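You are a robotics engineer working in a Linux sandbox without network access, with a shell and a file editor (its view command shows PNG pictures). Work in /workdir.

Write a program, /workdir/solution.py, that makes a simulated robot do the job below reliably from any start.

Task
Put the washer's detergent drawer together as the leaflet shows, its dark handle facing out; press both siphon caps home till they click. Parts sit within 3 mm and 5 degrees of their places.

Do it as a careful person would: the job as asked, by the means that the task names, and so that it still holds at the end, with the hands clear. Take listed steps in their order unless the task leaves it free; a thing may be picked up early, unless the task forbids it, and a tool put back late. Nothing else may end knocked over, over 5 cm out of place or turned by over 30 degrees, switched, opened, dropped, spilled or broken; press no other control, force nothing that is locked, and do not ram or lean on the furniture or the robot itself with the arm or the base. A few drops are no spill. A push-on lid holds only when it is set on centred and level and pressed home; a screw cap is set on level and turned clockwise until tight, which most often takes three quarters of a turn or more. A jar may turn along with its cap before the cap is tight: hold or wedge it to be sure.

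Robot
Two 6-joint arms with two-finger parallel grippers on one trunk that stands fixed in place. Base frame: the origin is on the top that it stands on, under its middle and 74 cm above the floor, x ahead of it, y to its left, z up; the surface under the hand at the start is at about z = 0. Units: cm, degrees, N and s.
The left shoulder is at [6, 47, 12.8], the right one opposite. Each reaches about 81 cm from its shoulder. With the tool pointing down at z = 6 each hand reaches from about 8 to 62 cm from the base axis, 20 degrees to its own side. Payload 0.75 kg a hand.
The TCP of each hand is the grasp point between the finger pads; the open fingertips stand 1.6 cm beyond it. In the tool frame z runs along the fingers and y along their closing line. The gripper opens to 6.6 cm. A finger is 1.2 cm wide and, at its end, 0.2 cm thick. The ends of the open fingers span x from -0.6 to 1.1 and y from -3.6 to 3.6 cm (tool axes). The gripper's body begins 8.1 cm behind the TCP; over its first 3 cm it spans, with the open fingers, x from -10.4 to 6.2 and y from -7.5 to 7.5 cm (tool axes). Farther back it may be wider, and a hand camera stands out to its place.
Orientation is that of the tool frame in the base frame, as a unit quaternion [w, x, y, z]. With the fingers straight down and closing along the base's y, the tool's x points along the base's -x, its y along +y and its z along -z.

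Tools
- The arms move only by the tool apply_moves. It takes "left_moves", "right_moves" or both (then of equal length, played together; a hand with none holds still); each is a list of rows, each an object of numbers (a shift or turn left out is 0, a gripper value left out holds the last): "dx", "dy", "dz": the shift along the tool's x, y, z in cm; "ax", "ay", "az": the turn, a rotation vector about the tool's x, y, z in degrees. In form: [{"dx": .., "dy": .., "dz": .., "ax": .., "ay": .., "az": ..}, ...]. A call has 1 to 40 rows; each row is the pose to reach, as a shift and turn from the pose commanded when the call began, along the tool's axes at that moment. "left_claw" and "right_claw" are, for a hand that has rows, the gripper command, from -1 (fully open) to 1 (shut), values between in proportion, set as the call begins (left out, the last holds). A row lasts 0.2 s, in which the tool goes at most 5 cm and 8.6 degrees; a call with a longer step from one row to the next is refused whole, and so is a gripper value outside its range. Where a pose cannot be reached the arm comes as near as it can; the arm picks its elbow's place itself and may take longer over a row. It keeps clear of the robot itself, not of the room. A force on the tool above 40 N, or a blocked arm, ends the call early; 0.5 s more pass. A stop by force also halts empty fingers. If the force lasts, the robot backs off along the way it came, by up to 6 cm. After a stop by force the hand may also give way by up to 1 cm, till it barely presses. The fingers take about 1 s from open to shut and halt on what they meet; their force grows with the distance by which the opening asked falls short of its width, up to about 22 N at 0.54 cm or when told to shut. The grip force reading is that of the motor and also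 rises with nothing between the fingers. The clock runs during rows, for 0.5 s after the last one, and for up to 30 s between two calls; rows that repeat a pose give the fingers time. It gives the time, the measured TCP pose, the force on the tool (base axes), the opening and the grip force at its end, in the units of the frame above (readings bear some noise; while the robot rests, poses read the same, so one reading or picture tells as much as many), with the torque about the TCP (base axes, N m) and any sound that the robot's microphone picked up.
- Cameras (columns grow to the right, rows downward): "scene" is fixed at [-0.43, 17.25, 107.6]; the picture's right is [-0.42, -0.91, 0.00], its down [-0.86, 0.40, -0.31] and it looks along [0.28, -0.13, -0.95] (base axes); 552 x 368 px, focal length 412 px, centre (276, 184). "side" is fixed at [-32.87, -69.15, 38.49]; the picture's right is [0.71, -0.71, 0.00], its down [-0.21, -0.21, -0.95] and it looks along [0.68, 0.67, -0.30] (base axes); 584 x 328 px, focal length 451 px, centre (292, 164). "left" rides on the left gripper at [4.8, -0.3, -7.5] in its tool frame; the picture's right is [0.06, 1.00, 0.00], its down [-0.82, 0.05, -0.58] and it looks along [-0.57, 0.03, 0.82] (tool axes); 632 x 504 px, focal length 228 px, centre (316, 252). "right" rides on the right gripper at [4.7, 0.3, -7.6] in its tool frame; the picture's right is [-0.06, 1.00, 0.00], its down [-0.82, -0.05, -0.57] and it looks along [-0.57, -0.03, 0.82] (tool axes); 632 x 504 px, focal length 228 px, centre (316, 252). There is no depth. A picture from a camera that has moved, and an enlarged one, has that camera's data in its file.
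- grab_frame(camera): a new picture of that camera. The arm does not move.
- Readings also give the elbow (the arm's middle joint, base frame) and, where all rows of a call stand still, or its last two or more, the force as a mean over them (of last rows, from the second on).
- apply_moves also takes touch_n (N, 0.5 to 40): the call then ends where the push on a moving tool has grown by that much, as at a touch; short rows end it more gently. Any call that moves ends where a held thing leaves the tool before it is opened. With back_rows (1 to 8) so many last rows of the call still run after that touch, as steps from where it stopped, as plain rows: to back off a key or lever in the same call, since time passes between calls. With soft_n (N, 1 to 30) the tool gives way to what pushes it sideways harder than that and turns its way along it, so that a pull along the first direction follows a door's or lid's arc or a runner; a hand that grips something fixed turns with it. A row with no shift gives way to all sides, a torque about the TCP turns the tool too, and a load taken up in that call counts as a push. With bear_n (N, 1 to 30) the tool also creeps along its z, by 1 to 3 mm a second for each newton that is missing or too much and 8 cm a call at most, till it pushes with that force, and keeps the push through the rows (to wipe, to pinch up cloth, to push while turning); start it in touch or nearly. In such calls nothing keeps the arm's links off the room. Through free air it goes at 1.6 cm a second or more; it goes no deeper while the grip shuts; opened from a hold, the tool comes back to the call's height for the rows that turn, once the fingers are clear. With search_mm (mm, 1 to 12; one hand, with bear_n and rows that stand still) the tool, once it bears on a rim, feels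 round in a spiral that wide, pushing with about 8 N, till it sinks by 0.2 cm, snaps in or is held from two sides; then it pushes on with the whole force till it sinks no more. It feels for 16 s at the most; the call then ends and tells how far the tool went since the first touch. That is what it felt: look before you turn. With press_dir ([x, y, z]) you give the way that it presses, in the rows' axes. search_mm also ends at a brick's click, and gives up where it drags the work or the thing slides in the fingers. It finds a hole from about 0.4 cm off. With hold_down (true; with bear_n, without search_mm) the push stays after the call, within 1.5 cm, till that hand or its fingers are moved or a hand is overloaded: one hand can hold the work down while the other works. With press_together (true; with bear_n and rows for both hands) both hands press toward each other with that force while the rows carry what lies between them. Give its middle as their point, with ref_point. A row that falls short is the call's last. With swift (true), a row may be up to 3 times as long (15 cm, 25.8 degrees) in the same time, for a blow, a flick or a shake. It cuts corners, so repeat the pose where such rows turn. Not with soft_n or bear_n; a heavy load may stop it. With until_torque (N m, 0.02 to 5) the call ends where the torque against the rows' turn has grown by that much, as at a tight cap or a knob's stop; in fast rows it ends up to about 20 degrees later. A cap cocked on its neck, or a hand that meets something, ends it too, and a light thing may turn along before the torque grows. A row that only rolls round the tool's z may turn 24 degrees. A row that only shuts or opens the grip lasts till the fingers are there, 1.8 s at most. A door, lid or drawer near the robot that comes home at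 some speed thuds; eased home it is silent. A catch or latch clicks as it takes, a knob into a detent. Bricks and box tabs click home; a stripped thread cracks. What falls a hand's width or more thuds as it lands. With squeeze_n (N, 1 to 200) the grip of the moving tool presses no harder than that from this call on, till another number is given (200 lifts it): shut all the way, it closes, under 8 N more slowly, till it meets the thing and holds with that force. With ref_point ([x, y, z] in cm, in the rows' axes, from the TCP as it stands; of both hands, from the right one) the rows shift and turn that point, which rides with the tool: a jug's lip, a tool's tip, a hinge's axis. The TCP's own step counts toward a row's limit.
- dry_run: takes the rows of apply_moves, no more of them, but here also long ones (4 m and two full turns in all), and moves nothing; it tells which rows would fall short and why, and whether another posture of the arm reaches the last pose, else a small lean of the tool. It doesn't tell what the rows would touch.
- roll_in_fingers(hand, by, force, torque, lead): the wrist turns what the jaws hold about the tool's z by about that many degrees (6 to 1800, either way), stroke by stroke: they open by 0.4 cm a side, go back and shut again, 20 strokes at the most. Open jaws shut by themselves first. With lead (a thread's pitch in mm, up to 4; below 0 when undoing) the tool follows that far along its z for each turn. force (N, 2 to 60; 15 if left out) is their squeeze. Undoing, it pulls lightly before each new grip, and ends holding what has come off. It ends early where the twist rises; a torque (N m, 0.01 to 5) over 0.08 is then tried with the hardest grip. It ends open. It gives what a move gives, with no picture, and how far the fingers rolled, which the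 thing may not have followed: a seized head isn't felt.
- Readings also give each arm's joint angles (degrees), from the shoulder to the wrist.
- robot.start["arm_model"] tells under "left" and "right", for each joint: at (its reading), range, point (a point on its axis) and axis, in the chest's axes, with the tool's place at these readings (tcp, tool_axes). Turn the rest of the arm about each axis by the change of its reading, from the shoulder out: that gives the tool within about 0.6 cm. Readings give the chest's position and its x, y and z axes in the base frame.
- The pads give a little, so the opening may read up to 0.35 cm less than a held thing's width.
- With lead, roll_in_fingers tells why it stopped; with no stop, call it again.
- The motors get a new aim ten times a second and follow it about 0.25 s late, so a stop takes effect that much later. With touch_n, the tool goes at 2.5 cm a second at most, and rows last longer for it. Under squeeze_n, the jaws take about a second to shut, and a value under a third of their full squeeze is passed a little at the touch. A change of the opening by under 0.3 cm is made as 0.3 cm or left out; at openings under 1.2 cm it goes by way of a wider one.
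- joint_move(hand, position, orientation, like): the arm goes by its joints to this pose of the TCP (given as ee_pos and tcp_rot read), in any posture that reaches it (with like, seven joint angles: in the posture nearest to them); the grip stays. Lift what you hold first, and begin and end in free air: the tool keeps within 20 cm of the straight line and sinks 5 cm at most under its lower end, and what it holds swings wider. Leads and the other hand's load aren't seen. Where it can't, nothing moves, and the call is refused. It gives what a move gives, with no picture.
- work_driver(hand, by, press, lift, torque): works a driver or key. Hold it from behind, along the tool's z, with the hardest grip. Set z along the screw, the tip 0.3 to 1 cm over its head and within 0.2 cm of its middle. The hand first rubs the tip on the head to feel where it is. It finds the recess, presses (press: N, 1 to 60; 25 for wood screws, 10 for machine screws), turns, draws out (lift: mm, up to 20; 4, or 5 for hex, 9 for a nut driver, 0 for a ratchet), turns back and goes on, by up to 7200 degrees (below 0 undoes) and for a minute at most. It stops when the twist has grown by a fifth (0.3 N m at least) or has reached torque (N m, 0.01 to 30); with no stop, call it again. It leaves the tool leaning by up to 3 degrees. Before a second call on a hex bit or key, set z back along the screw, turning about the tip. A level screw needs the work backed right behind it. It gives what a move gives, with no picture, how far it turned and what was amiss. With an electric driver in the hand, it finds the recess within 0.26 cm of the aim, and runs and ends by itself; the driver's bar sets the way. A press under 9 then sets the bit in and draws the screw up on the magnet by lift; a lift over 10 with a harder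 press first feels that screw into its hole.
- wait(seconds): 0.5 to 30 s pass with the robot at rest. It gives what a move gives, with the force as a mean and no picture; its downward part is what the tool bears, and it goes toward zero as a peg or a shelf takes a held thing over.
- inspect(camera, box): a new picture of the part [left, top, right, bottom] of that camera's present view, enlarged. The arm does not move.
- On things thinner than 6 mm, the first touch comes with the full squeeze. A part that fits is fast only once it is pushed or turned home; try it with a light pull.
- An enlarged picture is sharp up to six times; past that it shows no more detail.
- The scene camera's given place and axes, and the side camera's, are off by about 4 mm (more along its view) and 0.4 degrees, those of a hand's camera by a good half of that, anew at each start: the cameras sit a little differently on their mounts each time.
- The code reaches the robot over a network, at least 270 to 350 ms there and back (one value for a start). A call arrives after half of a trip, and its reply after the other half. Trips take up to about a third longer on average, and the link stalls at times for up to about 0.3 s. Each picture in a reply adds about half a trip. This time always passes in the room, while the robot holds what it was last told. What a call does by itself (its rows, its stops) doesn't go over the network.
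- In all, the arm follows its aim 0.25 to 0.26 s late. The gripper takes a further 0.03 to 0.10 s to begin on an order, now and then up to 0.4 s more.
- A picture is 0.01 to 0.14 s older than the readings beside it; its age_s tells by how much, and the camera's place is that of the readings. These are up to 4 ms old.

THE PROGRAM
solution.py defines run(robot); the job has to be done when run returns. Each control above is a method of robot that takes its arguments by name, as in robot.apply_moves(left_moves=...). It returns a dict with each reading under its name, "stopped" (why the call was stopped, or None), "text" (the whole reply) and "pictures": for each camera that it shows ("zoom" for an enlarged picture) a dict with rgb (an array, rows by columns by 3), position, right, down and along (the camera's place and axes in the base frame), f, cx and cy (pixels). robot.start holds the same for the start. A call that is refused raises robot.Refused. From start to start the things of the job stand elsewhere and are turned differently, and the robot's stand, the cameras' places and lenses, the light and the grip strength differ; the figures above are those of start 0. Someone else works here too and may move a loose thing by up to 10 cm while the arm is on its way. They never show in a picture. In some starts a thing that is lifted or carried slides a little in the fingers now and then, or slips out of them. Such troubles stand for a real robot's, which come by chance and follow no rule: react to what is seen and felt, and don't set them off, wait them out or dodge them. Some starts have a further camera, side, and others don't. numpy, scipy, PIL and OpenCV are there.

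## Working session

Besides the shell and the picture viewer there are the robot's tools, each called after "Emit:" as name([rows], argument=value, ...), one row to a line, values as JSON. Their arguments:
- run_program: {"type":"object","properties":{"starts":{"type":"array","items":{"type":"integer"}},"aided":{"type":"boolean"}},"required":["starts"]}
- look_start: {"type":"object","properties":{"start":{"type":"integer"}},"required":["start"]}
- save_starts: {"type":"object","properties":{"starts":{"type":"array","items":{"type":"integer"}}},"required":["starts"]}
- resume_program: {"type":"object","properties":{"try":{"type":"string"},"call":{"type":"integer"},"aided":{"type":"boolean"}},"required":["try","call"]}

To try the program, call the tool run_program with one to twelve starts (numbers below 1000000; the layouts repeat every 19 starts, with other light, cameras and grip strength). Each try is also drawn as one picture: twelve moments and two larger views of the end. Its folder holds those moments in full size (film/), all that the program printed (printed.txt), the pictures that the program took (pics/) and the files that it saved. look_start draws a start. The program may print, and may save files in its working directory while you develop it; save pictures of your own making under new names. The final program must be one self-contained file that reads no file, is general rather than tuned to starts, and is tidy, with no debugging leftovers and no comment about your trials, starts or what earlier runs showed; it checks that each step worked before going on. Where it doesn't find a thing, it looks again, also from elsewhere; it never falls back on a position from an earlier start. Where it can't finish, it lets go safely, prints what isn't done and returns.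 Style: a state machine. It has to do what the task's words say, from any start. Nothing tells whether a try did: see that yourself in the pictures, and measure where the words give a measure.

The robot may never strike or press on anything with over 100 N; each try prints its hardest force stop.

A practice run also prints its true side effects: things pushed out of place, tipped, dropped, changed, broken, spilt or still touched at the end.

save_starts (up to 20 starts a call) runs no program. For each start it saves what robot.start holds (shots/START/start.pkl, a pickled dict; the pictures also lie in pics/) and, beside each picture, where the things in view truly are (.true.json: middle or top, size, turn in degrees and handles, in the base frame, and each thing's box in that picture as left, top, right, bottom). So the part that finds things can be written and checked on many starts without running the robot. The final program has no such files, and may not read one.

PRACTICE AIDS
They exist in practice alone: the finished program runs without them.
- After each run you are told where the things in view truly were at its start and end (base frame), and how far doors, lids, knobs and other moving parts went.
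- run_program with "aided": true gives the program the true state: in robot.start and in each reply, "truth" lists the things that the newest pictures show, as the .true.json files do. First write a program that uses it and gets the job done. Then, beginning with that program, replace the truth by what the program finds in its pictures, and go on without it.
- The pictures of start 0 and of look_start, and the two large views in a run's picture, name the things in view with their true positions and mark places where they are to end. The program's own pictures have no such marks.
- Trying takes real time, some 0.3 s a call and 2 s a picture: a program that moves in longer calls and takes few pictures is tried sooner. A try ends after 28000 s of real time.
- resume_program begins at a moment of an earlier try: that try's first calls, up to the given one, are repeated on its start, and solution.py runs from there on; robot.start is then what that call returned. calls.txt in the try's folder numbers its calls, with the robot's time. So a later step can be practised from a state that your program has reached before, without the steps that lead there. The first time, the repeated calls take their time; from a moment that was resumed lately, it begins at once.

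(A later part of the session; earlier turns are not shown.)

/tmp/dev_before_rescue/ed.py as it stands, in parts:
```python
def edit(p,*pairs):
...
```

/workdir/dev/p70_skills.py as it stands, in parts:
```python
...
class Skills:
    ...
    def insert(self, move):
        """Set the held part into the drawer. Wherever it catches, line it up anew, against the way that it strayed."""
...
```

```bash
cd /workdir && wc -l dev/p[0-9][0-9]_*.py && grep -n "def probes" -A28 dev/p3*.py | cut -c1-170 && grep -n "def probes" -A22 /tmp/dev_before_rescue/p3*.py | cut -c1-190
```

```text
    11 dev/p00_head.py
    78 dev/p10_geom.py
    48 dev/p15_kin.py
    51 dev/p17_calib.py
   162 dev/p20_shapes.py
   188 dev/p25_things.py
   232 dev/p30_vision.py
   189 dev/p35_find.py
    83 dev/p40_room.py
   238 dev/p45_hand.py
   273 dev/p50_plan.py
   181 dev/p60_world.py
   397 dev/p70_skills.py
   139 dev/p80_machine.py
  2270 total
dev/p35_find.py:10:def probes(shape, rest):
dev/p35_find.py-11-    """For a shape at rest: points within it, and pairs of points beside it of which one always shows what is behind."""
dev/p35_find.py-12-    rng, sizes = np.random.default_rng(0), np.sort(shape.boxes[:, 1] - shape.boxes[:, 0])
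dev/p35_find.py-13-    areas = sizes[:, 1] * sizes[:, 2]
dev/p35_find.py-14-    boxes = shape.boxes[rng.choice(len(areas), 300, p=areas / areas.sum())]
dev/p35_find.py-15-    spread = rng.uniform(0.1, 0.9, (300, 3)) if shape.rods else rng.beta(0.35, 0.35, (300, 3))
dev/p35_find.py-16-    inner = carry(rest, boxes[:, 0] + (boxes[:, 1] - boxes[:, 0]) * spread)
dev/p35_find.py-17-    upright = int(np.argmax(np.abs(rest[2, :3])))
dev/p35_find.py-18-    pairs = []
dev/p35_find.py-19-    for along, across in itertools.permutations([i for i in range(3) if i != upright]):
dev/p35_find.py-20-        low, high = shape.bounds[:, along]
dev/p35_find.py-21-        for t, side in itertools.product(np.linspace(0.05, 0.95, 3 + int((high - low) / 3)), (0, 1)):
dev/p35_find.py-22-            pair = shape.bounds.copy()
dev/p35_find.py-23-            pair[:, along], pair[:, across] = low + t * (high - low), shape.bounds[side, across] + (1.4 * side - 0.7)
dev/p35_find.py-24-            pairs.append(pair)
dev/p35_find.py-25-    # Higher up, a wall may be behind the thing.
dev/p35_find.py-26-    pairs = carry(rest, pairs)
dev/p35_find.py-27-    return inner[inner[:, 2] < 11][:100], pairs[pairs[:, 0, 2] < 11]
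dev/p35_find.py-28-
dev/p35_find.py-29-
dev/p35_find.py-30-class Silhouette:
dev/p35_find.py-31-    """Rates places (x, y, yaw) of a thing that lies as at `rest`, by how well its paint fills its outline in a view."""
dev/p35_find.py-32-
dev/p35_find.py-33-    def __init__(self, view, thing, others, rest):
dev/p35_find.py-34-        self.view, self.thing, self.rest, self.probes = view, thing, rest, probes(thing.body, rest)
dev/p35_find.py-35-        covered = view.cover([carry(other.T, other.shape.corners) for other in others if other is not thing])
dev/p35_find.py-36-        self.unsure = np.maximum(view.blind, covered * (view.changed < 0.5 if thing.astray else 1)) > 0
dev/p35_find.py-37-        self.paint = likeness(view.soft, thing.shape.colour).astype(np.float32)
dev/p35_find.py-38-        self.inner = np.where(self.unsure, np.float32(0.5), self.paint)
/tmp/dev_before_rescue/p35_find.py:11:def probes(thing):
/tmp/dev_before_rescue/p35_find.py-12-    """For a thing at rest: points within it, and pairs of points beside it of which one always shows what is behind."""
/tmp/dev_before_rescue/p35_find.py-13-    shape, rng = thing.body, np.random.default_rng(0)
/tmp/dev_before_rescue/p35_find.py-14-    sizes = np.sort(shape.boxes[:, 1] - shape.boxes[:, 0])
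/tmp/dev_before_rescue/p35_find.py-15-    areas = sizes[:, 1] * sizes[:, 2]
/tmp/dev_before_rescue/p35_find.py-16-    boxes = shape.boxes[rng.choice(len(areas), 300, p=areas / areas.sum())]
/tmp/dev_before_rescue/p35_find.py-17-    spread = rng.uniform(0.1, 0.9, (300, 3)) if shape.rods else rng.beta(0.35, 0.35, (300, 3))
/tmp/dev_before_rescue/p35_find.py-18-    inner = carry(thing.rest, boxes[:, 0] + (boxes[:, 1] - boxes[:, 0]) * spread)
/tmp/dev_before_rescue/p35_find.py-19-    upright = int(np.argmax(np.abs(thing.rest[2, :3]) / np.ptp(shape.bounds, axis=0)))
/tmp/dev_before_rescue/p35_find.py-20-    pairs = []
/tmp/dev_before_rescue/p35_find.py-21-    for along, across in itertools.permutations([i for i in range(3) if i != upright]):
/tmp/dev_before_rescue/p35_find.py-22-        low, high = shape.bounds[:, along]
/tmp/dev_before_rescue/p35_find.py-23-        for t, side in itertools.product(np.linspace(0.05, 0.95, 3 + int((high - low) / 3)), (0, 1)):
/tmp/dev_before_rescue/p35_find.py-24-            pair = shape.bounds.copy()
/tmp/dev_before_rescue/p35_find.py-25-            pair[:, along], pair[:, across] = low + t * (high - low), shape.bounds[side, across] + (1.4 * side - 0.7)
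/tmp/dev_before_rescue/p35_find.py-26-            pairs.append(pair)
/tmp/dev_before_rescue/p35_find.py-27-    # Higher up, a wall may be behind the thing.
/tmp/dev_before_rescue/p35_find.py-28-    pairs = carry(thing.rest, pairs)
/tmp/dev_before_rescue/p35_find.py-29-    return inner[inner[:, 2] < 11][:100], pairs[pairs[:, 0, 2] < 11]
/tmp/dev_before_rescue/p35_find.py-30-
/tmp/dev_before_rescue/p35_find.py-31-
/tmp/dev_before_rescue/p35_find.py-32-def resting(thing, place):
/tmp/dev_before_rescue/p35_find.py-33-    """The pose of a thing at (x, y, yaw)."""
```

```bash
cd /workdir && cat dev/t17.py && cat dev/t12.py && cat dev/x_debug.py && cat dev/build.py
```

```text
from sc import *
class Fake:
    def __init__(s,d,L):
        s.d=d; s.n=0; s.start=dict(d['reply']); st=pickle.load(open(f'shots/{L}/start.pkl','rb'))
        s.start['pictures']=dict(st['pictures'],scene=d['full'])
    def grab_frame(s,camera): s.n+=1; return dict(s.start,pictures={'scene':s.d['full']})
    def inspect(s,camera,box): s.n+=1; return dict(s.start,pictures={'zoom':zoomed(s.d,box)})
_bf=best_fit
def best_fit(pairs,*a,**k):
    q=_bf(pairs,*a,**k); Q.append('%s%.2f'%(pairs[0][1].name[:2],q[0]))
    if q[0]<0.72 or (L==0 and 'dr' in Q[-1]): ims.append(draw(pairs[0][0],[Edges(*pairs[0],a[2]).search(4)],1,f'{L} {Q[-1]}'))
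    return q
import lib; lib.best_fit=best_fit
ims=[]
for L in eval(sys.argv[1]):
    d=scene(L); P=d['P']; t0=time.time(); r=Fake(d,L); w=World(r); Q=[]; miss=w.survey(); s=''
    for t in w.known(w.holder):
        names=[n for n in P if 'divider' in n] if 'divider' in t.name else [t.name]
        e=min(np.linalg.norm(carry(P[n],t.shape.middle)-t.middle()) for n in names); a=place_of(t,t.T)[2]-place_of(t,P[names[0]])[2]; a=wrap(a) if t.name in('drawer','leaflet') else wrap(2*a)/2
        if e>2 or abs(a)>2 : s+=' %s %.1f %.0f'%(t.name,e,a)
    print(L,' '.join(Q).replace('0.','.'),[m.name for m in miss],s,r.n,'%.0fs'%(time.time()-t0))
sheet(ims[:12],4,w=470)
from rec import *
from rec import _Still
exec(open('dev/truth.py').read())
def tworld(i,wall=59.5):
    w=World(_Still(i)); P=layout(i); w.side_wall=wall
    for t in w.things: t.T=P.get(t.name)
    w.drawer_at_first=w.drawer.T
    for h in w.hands: set_joints(w,h,joints_for(h.side,Skills(w).home(h)))
    return w
if __name__=='__main__':
  for i in eval(sys.argv[1]):
    w=tworld(i,float(sys.argv[2])); rng=np.random.default_rng(0); s=''; t0=time.time()
    for p in w.parts:
        s+=' |'
        for k in range(4):
            m=plan_move(w,p,rng)
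            if m is None: s+=' NONE'; break
            s+=f" {m.hand.side[0]}{m.cost:.1f}"
            if m.purpose=='shove': s+='(shove %.1f %.0f)'%(np.linalg.norm(carry(m.end,m.thing.shape.middle)-m.thing.middle()),gap(m.start,m.end)[1])
            elif m.thing is not p: s+='(%s)'%m.thing.name
            m.thing.T=m.end
            if m.purpose=='seat': s+='/e%.0f'%m.hand.calibration.readings_for(m.end@m.grip.T)[2]; break
        w.join(p)
    print(i,place_of(w.drawer,w.drawer.T).round(),s,'%.0fs'%(time.time()-t0),flush=True)
def place_of(thing, T):
    L = T @ inv(thing.rest)
    return np.r_[L[:2, 3], yaw_of(L)] if not thing.astray else np.r_[carry(T, thing.shape.middle), T[2, :3]]
import pickle, sys, time, traceback, os
np.set_printoptions(precision=2, suppress=True, linewidth=200)
_LOG = open('log.txt', 'w'); _S = dict(n=0, calls=0, pics=0, world=None, depth=0, t0=time.time()); _KEEP = {}
_print = print
def print(*a):
    w = _S['world']
    _print('%4d %5.0f' % (_S['calls'], w.link.reply.get('time_s', 0) if w else 0), *a, file=_LOG, flush=True)
def _say(*a):
    print(*a); _print(*a)
def _draw(view, edges, text):
    im = np.ascontiguousarray((255 * (view.rgb.clip(0, 255) / 255) ** 0.75).astype(np.uint8))
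    for e in edges:
        if e.view is not view or not len(e.p): continue
        u = view.pixels(carry(e.part.T, e.p))
        ok = ((np.abs(e.misfit()[0]) < 2 * e.sharpness()[:, None]) * e.weight).max(1) > 0.2
        for q, o, v in zip(u, ok, e.open):
            cv2.circle(im, tuple(int(x) for x in np.round(q * 16)), 14, (0, 255, 255) if o else (255, 0, 0) if v else (255, 0, 255), -1, cv2.LINE_AA, 4)
    cv2.putText(im, text, (5, 20), 0, 0.6, (255, 255, 0), 2)
    return im[..., ::-1]
_PAIRS = {}
_fit = fit
def share(edges):
    return soundness(edges)
def fit(pairs, ties, others, reach):
    for v, p in pairs: _PAIRS.setdefault(v, {})[p] = list(others)
    return _fit(pairs, ties, others, reach)
def _flush(tag):
    out = []
    for v, parts in _PAIRS.items():
        ed = [Edges(v, p, [o for o in oth if o.T is not None]).search(4) for p, oth in parts.items() if p.T is not None]
        txt = '%d:%s ' % (v.number, v.name[0]) + ' '.join('%s%.2f' % (e.part.name[:2], share([e])) for e in ed)
        cv2.imwrite('v%03d.jpg' % v.number, _draw(v, ed, txt + ' ' + tag), [1, 88]); out.append(txt)
        _KEEP[v.number].update(fitted=v.camera.T, poses={t.name: t.T for t in _S['world'].things})
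    _PAIRS.clear()
    return ' | '.join(out[-3:])
_view = World.view
def _view2(self, hand=None, around=None):
    v = _view(self, hand, around); _S['n'] += 1; v.number, v.name = _S['n'], hand.side if hand else 'scene'
    _KEEP[v.number] = dict(name=v.name, png=cv2.imencode('.png', v.rgb.clip(0, 255).astype(np.uint8))[1], blind=np.packbits(v.blind > 0), f=v.f, centre=v.centre, camera=v.camera.T,
                           changed=np.packbits(v.changed > 0), astray=[t.name for t in self.things if t.astray], before={t.name: t.T for t in self.things}, seated=[p.name for p in self.parts if p.seated], tools=[h.tool() for h in self.hands], loads=[h.load and h.load.name for h in self.hands], q=[h.joints() for h in self.hands], call=_S['calls'])
    return v
World.view = _view2
def _fmt(T):
    v = to_twist(T); return '[%.2f %.2f %.2f|%.1f %.1f %.1f]' % (*v[:3], *np.degrees(v[3:]))
def _wrap(cls, name, after=None, before=None):
    f = getattr(cls, name, None)
    if f is None: return
    def g(self, *a, **k):
        if before: print(before(self, *a, **k))
        try:
            r = f(self, *a, **k)
        except Trouble as t:
            if not hasattr(t, 'said'): t.said = True; print('  !!', name, t, _flush(name))
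            raise
        if name == 'look' and len(a[0]) == 2: return r
        if after: print(' ', name, after(self, r, *a, **k), _flush(name))
        return r
    g.__name__ = name
    setattr(cls, name, g)
def _rel(part):
    w = _S['world']; T = inv(w.drawer.T @ part.seat) @ part.T
    return _fmt(min((T @ t for t in part.twins), key=lambda X: gap(X, np.eye(4))[1]))
def _mv(m): return '%s %s %s cost %.1f lean %.0f>%.0f' % (m.purpose, m.thing.name, m.hand.side, m.cost, angle_between((m.start @ m.grip.T)[:3, 2], -UP), angle_between((m.end @ m.grip.T)[:3, 2], -UP))
def _drift(h): return _fmt(inv(h.calibration.links(h.joints())[3]) @ h.tool())
_wrap(World, 'confirm', lambda s, r, t, *a, **k: '%s %s %s' % (t.name, r, None if t.T is None else place_of(t, t.T).round(1)))
_wrap(Calibration, 'learn', before=lambda s, q, c, cov: '  learn %s %s %s' % (s.side, _fmt(inv(s.camera(q)) @ c), _flush('cal')))
_wrap(Skills, 'look', lambda s, r, h, t, a=None: '%s %s drift %s' % (t.name, place_of(t, t.T).round(1), _drift(h[0])))
_wrap(Skills, 'examine', lambda s, r, p: '%s %s' % (p.name, place_of(p, p.T).round(1)))
_wrap(Skills, 'locate', lambda s, r, h, p: '%s %s %s q%.2f' % (p.name, r, place_of(p, p.T).round(2), _S['q']))
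_wrap(Skills, 'hand_over', lambda s, r, h: 'done')
_wrap(Skills, 'take', lambda s, r, m: 'opening %.2f slip %s' % (m.hand.opening(), _fmt(inv(m.grip.T) @ m.hand.grip)), lambda s, m: 'TAKE ' + _mv(m))
_wrap(Skills, 'observe', lambda s, r, h: '%s grip %s dr %s q%.2f' % (_rel(h.load), _fmt(inv(h.hold.T) @ h.grip), place_of(s.world.drawer, s.world.drawer.T).round(1), _S['q']))
_wrap(Skills, 'release', lambda s, r, m: '%s %s q%.2f' % (r, _rel(m.thing), _S['q']))
_wrap(Skills, 'press', lambda s, r, p: s.world.link.clicks)
_wrap(Skills, 'search', lambda s, r, t: '%s %s' % (t.name, r))
_wrap(Skills, 'touch_down', lambda s, r, m: '')
_wrap(Skills, 'get_clear', lambda s, r, h: '%s %s' % (h.side, h.load and h.load.name))
_wrap(Skills, 'insert', before=lambda s, m: 'INSERT %s q %s' % (_mv(m), m.hand.calibration.readings_for(m.end @ m.grip.T).round()))
_wrap(World, 'find_side_wall', lambda s, r, h: s.side_wall)
_wrap(Hand, 'set_command', lambda s, r, q: '%s %s %s' % (s.side, (s.joints() - q).round(2), s.link.reply['stopped']))
_best = best_fit
def best_fit(*a, **k):
    r = _best(*a, **k); _S['q'] = r[0]; return r
_ARM = []
_send = Hand._send_rows
def _send2(self, path, options):
    _send(self, path, options)
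    _ARM.append((_S['calls'], self.side, self.command, self.joints(), len(path)))
    if self.load is not None and getattr(self.load, 'seat', None) is not None and np.linalg.norm((inv(_S['world'].drawer.T @ self.load.seat) @ self.load.T)[:2, 3]) < 2:
        print('      at', _rel(self.load), np.round(self.link.reply[self.side + '_ft_force']))
Hand._send_rows = _send2
class _Robot:
    def __init__(s, r): s.r, s.start, s.Refused = r, r.start, r.Refused
    def __getattr__(s, n):
        def g(**k):
            _S['calls'] += 1
            try: r = getattr(s.r, n)(**k)
            except s.Refused as e:
                print('   REFUSED', n, e); raise
            odd = {k: v for k, v in r.items() if k not in s.start and k not in ('pictures', 'truth', 'text') and v is not None and 'mean' not in k and 'joints allow' not in k and 'so far' not in k and k != 'taken' and 'times; it' not in k}
            if odd or r.get('stopped'): print('   reply', n, odd, r.get('stopped'))
            if r.get('truth'): _S['truth'] = r['truth']
            return r
        return g
def run(robot):
    try:
        job = _S['job'] = Job(_Robot(robot)); _S['world'] = job.world
        job.run()
    except Exception:
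        print(traceback.format_exc()); _print(traceback.format_exc()[-300:])
    print(_flush('end'))
    pickle.dump(_ARM, open('arm.pkl', 'wb'))
    pickle.dump(_KEEP, open('views.pkl', 'wb'))
    _say('calls', _S['calls'], 'real %.0f' % (time.time() - _S['t0']), 'seated', sum(p.seated for p in _S['world'].parts))
"""build.py [extra files]: concatenates dev/p*.py (and extras) into solution.py"""
import glob,sys
parts=[open(f).read().strip('\n') for f in sorted(glob.glob('dev/p[0-9][0-9]_*.py'))+sys.argv[1:]]
open('solution.py','w').write('\n\n\n'.join(parts)+'\n')
compile(open('solution.py').read(),'solution.py','exec')
print(sum(p.count('\n')+3 for p in parts),'lines')
```

```bash
cd /workdir && python - <<'E'
import sys; sys.path.insert(0,'dev')
from ed import edit
edit('p35_find.py',("upright = int(np.argmax(np.abs(rest[2, :3])))","upright = int(np.argmax(np.abs(rest[2, :3]) / np.ptp(shape.bounds, axis=0)))"))
E
python dev/build.py dev/x_debug.py; (python dev/t17.py "range(19)" > tmp/t17.txt 2>&1 &) ; cat dev/p25_things.py dev/p35_find.py
```

```text
2412 lines
# ----------------------------------------------------------------------------
# The things of the job
# ----------------------------------------------------------------------------

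FLOOR, RIM, LEDGE = 0.4, 4.4, 0.8
DIVIDER_X, BAY_X = 2.7, {"blue": 0.0, "green": 5.5}
POST_Y, POST_TOP, INSERT_Y, GATE_X, GATE_Y, PEG_Y, PEG_TOP = 6.2, 3.5, -4.0, -5.68, 1.0, -10.95, 3.2
CAP_RADIUS, CAP_LENGTH, PLATE_HEIGHT = 1.05, 5.6, 5.8
HOLDER_FLOOR, HOLDER_PITCH = 0.8, 4.5
LEAFLET_LEAN, LEAFLET_DEPTH = 30.0, 19.0
FINGERTIP, FULL_OPENING = 1.6, 6.6
HALF_TURN, OVERTURN, TOPPLE = turn("z", 180), turn("y", 180), turn("x", -90)
SWIVELS = (0, -14, 14, -28, 28)


def tool_down(yaw, lean=0.0):
    """The tool pointing down; a lean moves the wrist toward `yaw` and raises the camera's side."""
    return turn("z", yaw) @ turn("y", 180 + lean)


def with_tip_at(tip, attitude):
    return pose(tip) @ attitude @ shift(z=-FINGERTIP)


class Grip:
    """A tool pose in a thing's frame, and the width that the fingers close on."""

    def __init__(self, T, width):
        self.T, self.width = T, width
        self.wide, self.loose = min(FULL_OPENING, width + 2.6), min(FULL_OPENING, width + 1.4)


def top_grips(place, width, leans=(0, 20)):
    """Grips across the y of `place`, with the lower corner of the fingertips at its origin."""
    leans = sorted({sign * lean for lean in leans for sign in (-1, 1)})
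    return [Grip(place @ with_tip_at(0.6 * abs(math.sin(math.radians(lean))) * UP, tool_down(yaw, lean)), width)
            for lean in leans for yaw in (0, 180)]


# The side that tells which way round a part lies: its normal, dark spots on lighter ground, and the turn that hides it.
Face = collections.namedtuple("Face", "normal spots ground backward")


class Node:
    """Something with a pose: a camera, or a thing."""

    def __init__(self, T=None):
        self.T = None if T is None else T.copy()


class Thing(Node):
    """Something on the table. Its pose is None while it is not known; `near` is where it was then last seen.

    `rest` is its pose when it rests at the origin, `twins` are the turns that leave it
    alike, and `lookalikes` the moves that leave its outline much alike. It is sought
    within the range of `yaws`. It is `astray` if it has fallen, and may then lie tilted or on
    other things; `falls` are the poses in which it lies on the bare table after that.
    """

    def __init__(self, name, shape, grips=(), rest=np.eye(4), twins=(np.eye(4),), lookalikes=(), yaws=(0, 180), falls=()):
        self.name, self.shape, self.body, self.grips = name, shape, shape, grips
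        self.rest, self.twins, self.lookalikes, self.yaws = rest, twins, lookalikes, yaws
        self.falls = [shift(z=-carry(T, shape.corners)[:, 2].min()) @ T for T in (R @ pose(-shape.middle) for R in falls)]
        self.radius, self.near = np.linalg.norm(np.ptp(shape.bounds, axis=0)) / 2, None
        self.astray, self.examined, self.faces = False, False, ()
        super().__init__()

    def middle(self):
        return carry(self.T, self.shape.middle)


class Part(Thing):
    """A thing that goes into the drawer.

    `seat` is its place in the drawer's frame, `hurdles` are the heights above that at which
    it has to get through something narrow, and `bias` is the way off its seat in which that is easiest.
    The fingers open at the height `let_go`. `swivels` are the angles by which closing fingers may
    turn it on the table. `odd_grips` serve only to pick it up after a fall, and all `faces` but
    the last only to tell how it has fallen.
    """

    def __init__(self, name, shape, grips, seat, hurdles, let_go=0.0, swivels=(0,), faces=(), bias=np.eye(4),
                 odd_grips=(), **more):
        super().__init__(name, shape, grips, **more)
        self.seat, self.hurdles, self.bias, self.let_go = seat, hurdles, bias, let_go
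        self.swivels, self.faces, self.odd_grips = swivels, faces, odd_grips
        self.seated = self.lifted = False
        self.wants_press = bool(shape.rods)
        self.stands = self.rest[2, 3] != HOLDER_FLOOR
        (x0, y0, _), (x1, y1, _) = shape.bounds
        self.feet = np.array([[x0, 0, 0], [x1, 0, 0], [0, y0, 0], [0, y1, 0]])


def make_drawer():
    """Origin under the middle of the tub; y runs from the front to the back."""
    tub = [block(-8.5, -8.2, -10, 10, 0, RIM), block(8.2, 8.5, -10, 10, 0, RIM),
           block(-8.2, 8.2, -10, -9.7, 0, RIM), block(-8.2, 8.2, 9.7, 10, 0, RIM),
           block(-7, 7, -12.1, -10, 0, LEDGE)]
    hiders = [block(-8.2, 8.2, -9.7, 9.7, 0, FLOOR), slab(-3.4, GATE_Y, 0.8, 1.0, 0, RIM),
              slab(-7.9, GATE_Y, 0.6, 1.0, 0, RIM)]
    hiders += [slab(x, y, 1.0, 0.6, 0, RIM - 0.05) for x in (-DIVIDER_X, DIVIDER_X) for y in (-9.4, 9.4)]
    hiders += [slab(x, POST_Y, 1.0, 1.0, 0, POST_TOP) for x in BAY_X.values()]
    hiders += [slab(x, INSERT_Y + y, 3.2, 0.3, 0, 1.2) for x in BAY_X.values() for y in (-2.9, 2.9)]
    hiders += [slab(x, PEG_Y, 0.9, 0.9, 0, PEG_TOP) for x in (-5, 5)]
    marks = [(slab(x, 1.9, 2.4, 1.4, 0, FLOOR + 0.02), UP, colour) for colour, x in BAY_X.items()]
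    marks += [(slab(x, 0, 0.23, 17.6, 0, FLOOR + 0.02), UP, "line") for x in (-DIVIDER_X, DIVIDER_X)]
    places = [shift(x, y, RIM - 1.2) @ turn("z", 90) for x, y in ((-8.35, -3), (-8.35, 4), (8.35, 1.5))]
    places += [shift(x, y, RIM - 1.2) for x in (-5.6, 0) for y in (-9.85, 9.85)]
    grips = [grip for place in places for grip in top_grips(place, 0.3, (0, 15, 30))]
    lookalikes = [shift(y=-1.0), HALF_TURN, shift(y=-1.0) @ HALF_TURN, shift(y=-2.1) @ HALF_TURN]
    return Thing("drawer", Shape("white", tub, hiders, marks=marks, step=0.3), grips, lookalikes=lookalikes, yaws=(0, 360))


def make_leaflet():
    """A sheet that leans back toward its y."""
    shape = Shape("white", [block(-21, 21, 0, 0.2, 0, 30.4)], step=0.6)
    return Thing("leaflet", shape, rest=turn("x", -LEAFLET_LEAN), yaws=(-135, -45))


def make_holder():
    bars = [slab(0, y + side, 10, 0.8, 0, 2.2) for y in (-HOLDER_PITCH, 0, HOLDER_PITCH) for side in (-0.6, 0.6)]
    return Thing("holder", Shape("wood", hiders=[slab(0, 0, 10, 12, 0, HOLDER_FLOOR)] + bars))


def make_plate(name, colour, length, tab, seat):
    cuts = [slab(x, 0, 0.8, 0.4, -0.02, 0.4) for x in (-length / 2 + 0.05, length / 2 - 0.05)]
    shape = Shape(colour, [slab(0, 0, length, 0.3, 0, 4.0), slab(0, 0, tab, 0.3, 4.0, PLATE_HEIGHT)],
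                  step=0.25 if length > 10 else 0.12, blanks=cuts)
    grips = top_grips(shift(z=4.35), 0.3, (0, 12, 24, 36))
    odd = [(shift(0, -0.03, 4.9) @ TOPPLE @ turn("z", 90), tab), (shift(z=1.3) @ OVERTURN, 0.3)]
    odd += [(shift(side * (length / 2 - 1.3), 0, 1.8) @ turn("y", 90 * side), 0.3) for side in (-1, 1)]
    if length < FULL_OPENING:
        odd.append((shift(0, -0.03, 1.5) @ TOPPLE @ turn("z", 90), length))
    else:
        odd += [(shift(x, -0.03, 2.0) @ TOPPLE, 4.0) for x in (-7, -4.5, 4.5, 7)]
    return Part(name, shape, grips, seat, [RIM - FLOOR], rest=shift(z=HOLDER_FLOOR), twins=(np.eye(4), HALF_TURN),
                lookalikes=[shift(x=x * length) for x in (-0.12, -0.06, 0.06, 0.12)], falls=[TOPPLE],
                odd_grips=[grip for place, width in odd for grip in top_grips(place, width)])


def make_insert(name, colour):
    walls = [slab(x, 0, 0.28, 5.4, 0, 3.8) for x in (-2.31, 2.31)]
    walls += [slab(0, y, 4.34, 0.28, 0, 3.8) for y in (-2.56, 2.56)]
    hiders = [slab(0, 0, 4.4, 4.9, 0, 0.3), slab(0, 0, 4.4, 0.4, 0, 3.8)]
    shape = Shape(colour, walls + [slab(0, 0, 2.6, 0.4, 3.8, 5.8)], hiders, step=0.15)
    grips = top_grips(shift(z=4.25), 0.4, (0, 12, 24, 36, 46, 55))
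    grips += top_grips(shift(z=2.2) @ turn("z", 90), 4.9, (46, 55, 62))
    odd = top_grips(shift(z=1.8) @ OVERTURN @ turn("z", 90), 4.9, (0, 20, 40))
    seat = shift(BAY_X[colour], INSERT_Y, FLOOR)
    return Part(name, shape, grips, seat, [PLATE_HEIGHT, 0.75], swivels=SWIVELS, twins=(np.eye(4), HALF_TURN),
                lookalikes=[turn("z", 90)], falls=[TOPPLE, turn("y", 90), turn("x", 141)], odd_grips=odd)


def make_fascia():
    """The handle is on the side of -y."""
    shape = Shape("white", [slab(0, 0, 19.0, 1.8, 0, 6.0)], [block(-5.5, 5.5, -1.3, -0.9, 3.0, 4.4)])
    grips = top_grips(shift(z=4.5), 1.8, (0, 12, 24, 36, 46))
    along = np.arange(-4.5, 5, 1.0)
    spots, ground = (np.array([[x, y, z] for x in along]) for y, z in ((-1.2, 3.9), (-0.92, 5.4)))
    handle = Face(np.array([0, -1.0, 0]), spots, ground, HALF_TURN)
    spots, ground = (np.array([[side * x + dx, 0, 0] for side in (-1, 1) for dx in (-0.15, 0, 0.15)]) for x in (5.0, 3.5))
    holes = Face(-UP, spots, ground, shift(z=6.0) @ OVERTURN)
    odd = [(shift(x, -0.6 * side, 3.0) @ turn("x", -90 * side), 6.0) for side in (-1, 1) for x in (-6.5, -4, 4, 6.5)]
    odd.append((shift(z=1.5) @ OVERTURN, 1.8))
    return Part("fascia", shape, grips, shift(0, PEG_Y, LEDGE), [RIM - LEDGE], swivels=SWIVELS, faces=(holes, handle),
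                bias=shift(y=-0.17), falls=[TOPPLE, inv(TOPPLE)],
                odd_grips=[grip for place, width in odd for grip in top_grips(place, width)])


def make_cap(colour):
    """Origin in the middle of the mouth; z runs to the closed end, and x down when it lies."""
    shape = Shape(colour, rods=[(0, 0, CAP_RADIUS, 0, CAP_LENGTH)], step=0.2)
    grips = [Grip(shift(z=4.3 if slant < 60 else 2.8) @ tool_down(yaw, lean) @ shift(z=0.55 - FINGERTIP), 2 * CAP_RADIUS)
             for slant in (40, 47, 54, 70, 90, 110, 130) for yaw, lean in ((0, -slant), (180, slant))]
    ring = np.array([[math.cos(a), math.sin(a), 0.0] for a in np.arange(12) * math.pi / 6])
    mouth = Face(-UP, 0.25 * ring, 0.83 * ring, shift(z=CAP_LENGTH) @ turn("x", 180))
    return Part(f"{colour} cap", shape, grips, shift(BAY_X[colour], POST_Y, FLOOR), [POST_TOP - FLOOR], 1.2, SWIVELS, [mouth],
                rest=shift(-CAP_LENGTH / 2, 0, CAP_RADIUS) @ turn("y", 90), twins=[turn("z", a) for a in range(0, 360, 15)],
                falls=[np.eye(4)])


def make_parts():
    """The parts in the order of the leaflet."""
    dividers = [make_plate(f"{name} divider", "grey", 19.2, 4.0, shift(x, 0, FLOOR) @ turn("z", 90))
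                for name, x in (("right", DIVIDER_X), ("left", -DIVIDER_X))]
    gate = make_plate("gate", "yellow", 4.8, 2.4, shift(GATE_X, GATE_Y, FLOOR))
    inserts = [make_insert("softener insert", "blue"), make_insert("bleach insert", "green")]
    return [make_cap("blue"), make_cap("green"), *dividers, gate, *inserts, make_fascia()]
# ----------------------------------------------------------------------------
# Finding a thing that rests on the table
# ----------------------------------------------------------------------------

TABLE = np.array([[-3.0, -60.0], [75.0, 62.0]])
BAD_FIT, UNTOLD, GOOD_FIT = 0.3, 0.4, 0.55
JOLTS = [pose(0.7 * way) for way in np.r_[np.eye(3), -np.eye(3)]]


def probes(shape, rest):
    """For a shape at rest: points within it, and pairs of points beside it of which one always shows what is behind."""
    rng, sizes = np.random.default_rng(0), np.sort(shape.boxes[:, 1] - shape.boxes[:, 0])
    areas = sizes[:, 1] * sizes[:, 2]
    boxes = shape.boxes[rng.choice(len(areas), 300, p=areas / areas.sum())]
    spread = rng.uniform(0.1, 0.9, (300, 3)) if shape.rods else rng.beta(0.35, 0.35, (300, 3))
    inner = carry(rest, boxes[:, 0] + (boxes[:, 1] - boxes[:, 0]) * spread)
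    upright = int(np.argmax(np.abs(rest[2, :3]) / np.ptp(shape.bounds, axis=0)))
    pairs = []
    for along, across in itertools.permutations([i for i in range(3) if i != upright]):
        low, high = shape.bounds[:, along]
        for t, side in itertools.product(np.linspace(0.05, 0.95, 3 + int((high - low) / 3)), (0, 1)):
            pair = shape.bounds.copy()
            pair[:, along], pair[:, across] = low + t * (high - low), shape.bounds[side, across] + (1.4 * side - 0.7)
            pairs.append(pair)
    # Higher up, a wall may be behind the thing.
    pairs = carry(rest, pairs)
    return inner[inner[:, 2] < 11][:100], pairs[pairs[:, 0, 2] < 11]


class Silhouette:
    """Rates places (x, y, yaw) of a thing that lies as at `rest`, by how well its paint fills its outline in a view."""

    def __init__(self, view, thing, others, rest):
        self.view, self.thing, self.rest, self.probes = view, thing, rest, probes(thing.body, rest)
        covered = view.cover([carry(other.T, other.shape.corners) for other in others if other is not thing])
        self.unsure = np.maximum(view.blind, covered * (view.changed < 0.5 if thing.astray else 1)) > 0
        self.paint = likeness(view.soft, thing.shape.colour).astype(np.float32)
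        self.inner = np.where(self.unsure, np.float32(0.5), self.paint)
        self.outer = np.where(self.unsure, np.float32(0.25), self.paint)

    def _values(self, image, outside, places, points):
        c, s = np.cos(np.radians(places[:, 2:])), np.sin(np.radians(places[:, 2:]))
        x, y, z = points.reshape(-1, 3).T
        moved = np.stack([places[:, :1] + c * x - s * y, places[:, 1:2] + s * x + c * y, 0 * c + z], -1)
        return self.view.sample(image, self.view.pixels(moved), outside).reshape(len(places), *points.shape[:-1])

    def rate(self, places=np.zeros((1, 3))):
        inner, pairs = self.probes
        return np.concatenate([self._values(self.inner, 0.5, some, inner).mean(1)
                               - self._values(self.outer, 0.25, some, pairs).min(2).mean(1)
                               for some in np.array_split(places, 1 + len(places) // 4000)])

    def guesses(self, count=3):
        """The best (rate, pose) pairs, from different spots."""
        inner, rng = self.probes[0], np.random.default_rng(0)
        middle, radius = inner.mean(0), np.ptp(inner[:, :2], axis=0).max() / 2
        cell = float(np.clip(np.ptp(inner[:, :2], axis=0).min() / 8, 0.5, 2.0))
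        seeds = self.view.on_level(np.argwhere((self.paint > 0.4) & ~self.unsure)[:, ::-1], middle[2])[:, :2]
        seeds = np.unique(np.round(seeds[((seeds > TABLE[0]) & (seeds < TABLE[1])).all(1)] / cell), axis=0) * cell
        if not len(seeds):
            return []
        step = min(15.0, math.degrees(1.5 * cell / radius))
        places = np.concatenate([np.c_[seeds - carry(turn("z", yaw), middle)[:2], np.full(len(seeds), yaw)]
                                 for yaw in np.arange(*(0, 360) if self.thing.astray else self.thing.yaws, step)])
        rates, found = self.rate(places), []
        for _ in range(count):
            best = places[rates.argmax()]
            rates[np.linalg.norm(places[:, :2] - best[:2], axis=1) < 3.0] = -1
            for spread in (1.0, 0.7, 0.5, 0.3, 0.15):
                near = np.r_[[best], best + spread * rng.normal(size=(200, 3)) * (cell, cell, step)]
                best = near[self.rate(near).argmax()]
            found.append((self.rate(best[None])[0], shift(*best[:2]) @ turn("z", best[2]) @ self.rest))
        return found


def table_tie(thing, cm=2.0, degrees=15.0):
    """The tie of a thing that rests on the table: it can slide and turn, but hardly tilt unless it is astray."""
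    upright = np.abs(thing.T[2, :3]) > 0.8
    return Tie(thing, cm, degrees) if thing.astray else Tie(thing, np.where(upright, 0.03, cm), np.where(upright, degrees, 0.3))


def upsets(thing, T, eye, count):
    """Poses of a fallen thing that look much like T from an eye, though higher or lower, tilted or turned over."""
    rng, middle = np.random.default_rng(count), carry(T, thing.shape.middle)
    sight = (eye - middle) / (eye - middle)[2]
    for _ in range(count):
        tilt = from_twist(rng.normal(size=6) * (0.3, 0.3, 0, 0.25, 0.25, 0.06))
        over = turn(rng.choice(list("xyz")), rng.choice((0, 180)))
        yield pose(middle + sight * (rng.uniform(0, 7.5) - middle[2])) @ tilt @ pose(R=T[:3, :3]) @ over @ pose(-thing.shape.middle)


def soundness(edges):
    """How well edges bear a fit out, from 0 to 1: on the whole, and for the shift that they tell worst.

    With few points to go by it stays near UNTOLD. One view need not tell the height.
    """
    supports = [e.support() for e in edges]
    sure, ways = (np.concatenate(c) for c in zip(*supports))
    ways = ways[:, :2 if len(edges) == 1 else 3]
    prior = 3 * np.eye(ways.shape[1])
    seen, fitting = ways.T @ ways + prior, ways.T @ (ways * sure[:, None]) + UNTOLD * prior
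    worst = np.linalg.eigvals(np.linalg.solve(seen, fitting)).real.min()
    return float(np.mean([(some.sum() + 10 * UNTOLD) / (len(some) + 10) for some, _ in supports]) + worst) / 2


def best_fit(pairs, starts, make_ties, others, reach, enough=1.0, loyal=False):
    """Fit from each start, a list of (node, pose), and keep the best; returns the first thing's soundness and the covariance.

    It ends where that is `enough`. If `loyal`, the first start is given up only for a fit that is clearly better.
    """
    things, results = list(dict.fromkeys(thing for _, thing in pairs)), []
    for count, start in enumerate(starts):
        for node, T in start:
            node.T = T
        ties = make_ties()
        edges, covariance = fit(pairs, ties, others, reach)
        rates = [soundness([e for e in edges if e.part is thing]) for thing in things]
        if not (loyal and results) or (rates[0] > GOOD_FIT + 0.05 and sum(rates) > sum(results[0][0]) + 0.1):
            results.append((rates, covariance, [(tie.node, tie.node.T) for tie in ties]))
        rates, covariance, poses = max(results, key=lambda result: sum(result[0]))
        if rates[0] > enough - 0.005 * count:
            break
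    for node, T in poses:
        node.T = T
    return rates[0], covariance


def refit(views, thing, others):
    """Fit a thing on the table, which may have slid a little, and the hands' cameras that see it."""
    level = turn("z", yaw_of(thing.T @ inv(thing.rest)))
    slides = [pose(carry(level, (far * x, far * y, 0))) for far in (0.6, 1.3, 2.2) for x, y in ((1, 0), (-1, 0), (0, 1), (0, -1))]
    first = [(node, node.T) for node in [thing] + [view.camera for view in views]]
    starts = [first] + [first + [(thing, slide @ thing.T)] for slide in slides]
    starts[5:5] = [first + [(view.camera, jolt @ view.camera.T)] for view in views for jolt in JOLTS]
    return best_fit([(view, thing) for view in views], starts,
                    lambda: [Tie(view.camera, 0.2, 0.25) for view in views] + [table_tie(thing, 0.5, 5)],
                    others, 0.7, 0.8, loyal=True)[0]


def held_tie(part, hold, base):
    """The tie of a part between flat fingers: it can slide and turn along them, but not across."""
    across = np.abs(hold.T[:3, 1]) > 0.8
    return Tie(part, np.where(across, 0.03, 0.3), np.where(across, 4, 0.2), base=base)


def refit_held(views, part, drawer, tool, hold, others):
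    """Fit a part that may have slid or turned between the fingertips of a tool, and the camera of that tool."""
    slips = itertools.product((0, 0.8, -0.8, 1.6, -1.6), (0, 0.7, -0.7, 1.4), (0, 8, -8, 17, -17, 28, -28, 40, -40))
    slips = sorted(slips, key=lambda slip: abs(slip[0]) + abs(slip[1]) + abs(slip[2]) / 22)[:70]
    tips, eye = tool @ shift(z=FINGERTIP - 0.4), views[0].camera
    starts = [[(eye, eye.T), (part, tips @ shift(x=x, z=z) @ turn("y", angle) @ inv(tips) @ part.T)] for x, z, angle in slips]
    starts[1:1] = [[(eye, jolt @ eye.T), (part, jolt @ part.T)] for jolt in JOLTS]
    return best_fit([(view, part) for view in views] + [(views[0], drawer)], starts,
                    lambda: [Tie(eye, 0.15, 0.15), held_tie(part, hold, eye)], others, 0.6, 0.75, True)[0]


def refit_seated(views, part, others):
    """Fit a part that should be in its seat, but may stand higher or ride up at one side."""
    rises = [shift(z=z) for z in (0, 0.7, 1.4, 2.2)]
    rises += [pose(foot) @ from_twist([0, 0, 0, *np.cross(UP, foot) * rise / (2 * foot @ foot)]) @ pose(-foot)
              for rise in (0.8, 1.6) for foot in part.feet if foot @ foot > 1.5]
    starts = [[(part, part.T @ rise)] for rise in rises]
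    return best_fit([(view, part) for view in views], starts, lambda: [Tie(part, (0.06, 0.06, 0.2), (0.6, 0.6, 0.3))],
                    others, 0.4, 0.7, True)[0]


def facing(view, part, face, others):
    """1 if the part lies the way round it is thought to, -1 if the other way, and 0 if the view does not tell."""
    for sign, T in ((1, part.T), (-1, part.T @ face.backward)):
        eye = view.camera.T[:3, 3]
        if unit(carry(inv(T), eye) - face.spots.mean(0)) @ face.normal < 0.35:
            continue
        levels = []
        for points in (carry(T, face.spots), carry(T, face.ground)):
            pixels = view.pixels(points)[None]
            seen = (view.sample(view.blind, pixels, outside=1)[0] < 0.05) & in_sight(eye, points, others, part)
            levels.append(np.median(view.sample(view.soft, pixels)[0].max(1)[seen]) if seen.mean() > 0.55 else np.nan)
        ratio = levels[0] / levels[1]
        return sign if ratio < 0.62 else -sign if ratio > 0.8 else 0
    return 0


def in_sight(eye, points, things, but=None):
    """Which points no thing hides from an eye."""
    seen = np.ones(len(points), bool)
    for thing in things:
        if thing is not but:
            seen &= thing.shape.hit(carry(inv(thing.T), eye), carry(inv(thing.T), points)) > 1
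    return seen
```

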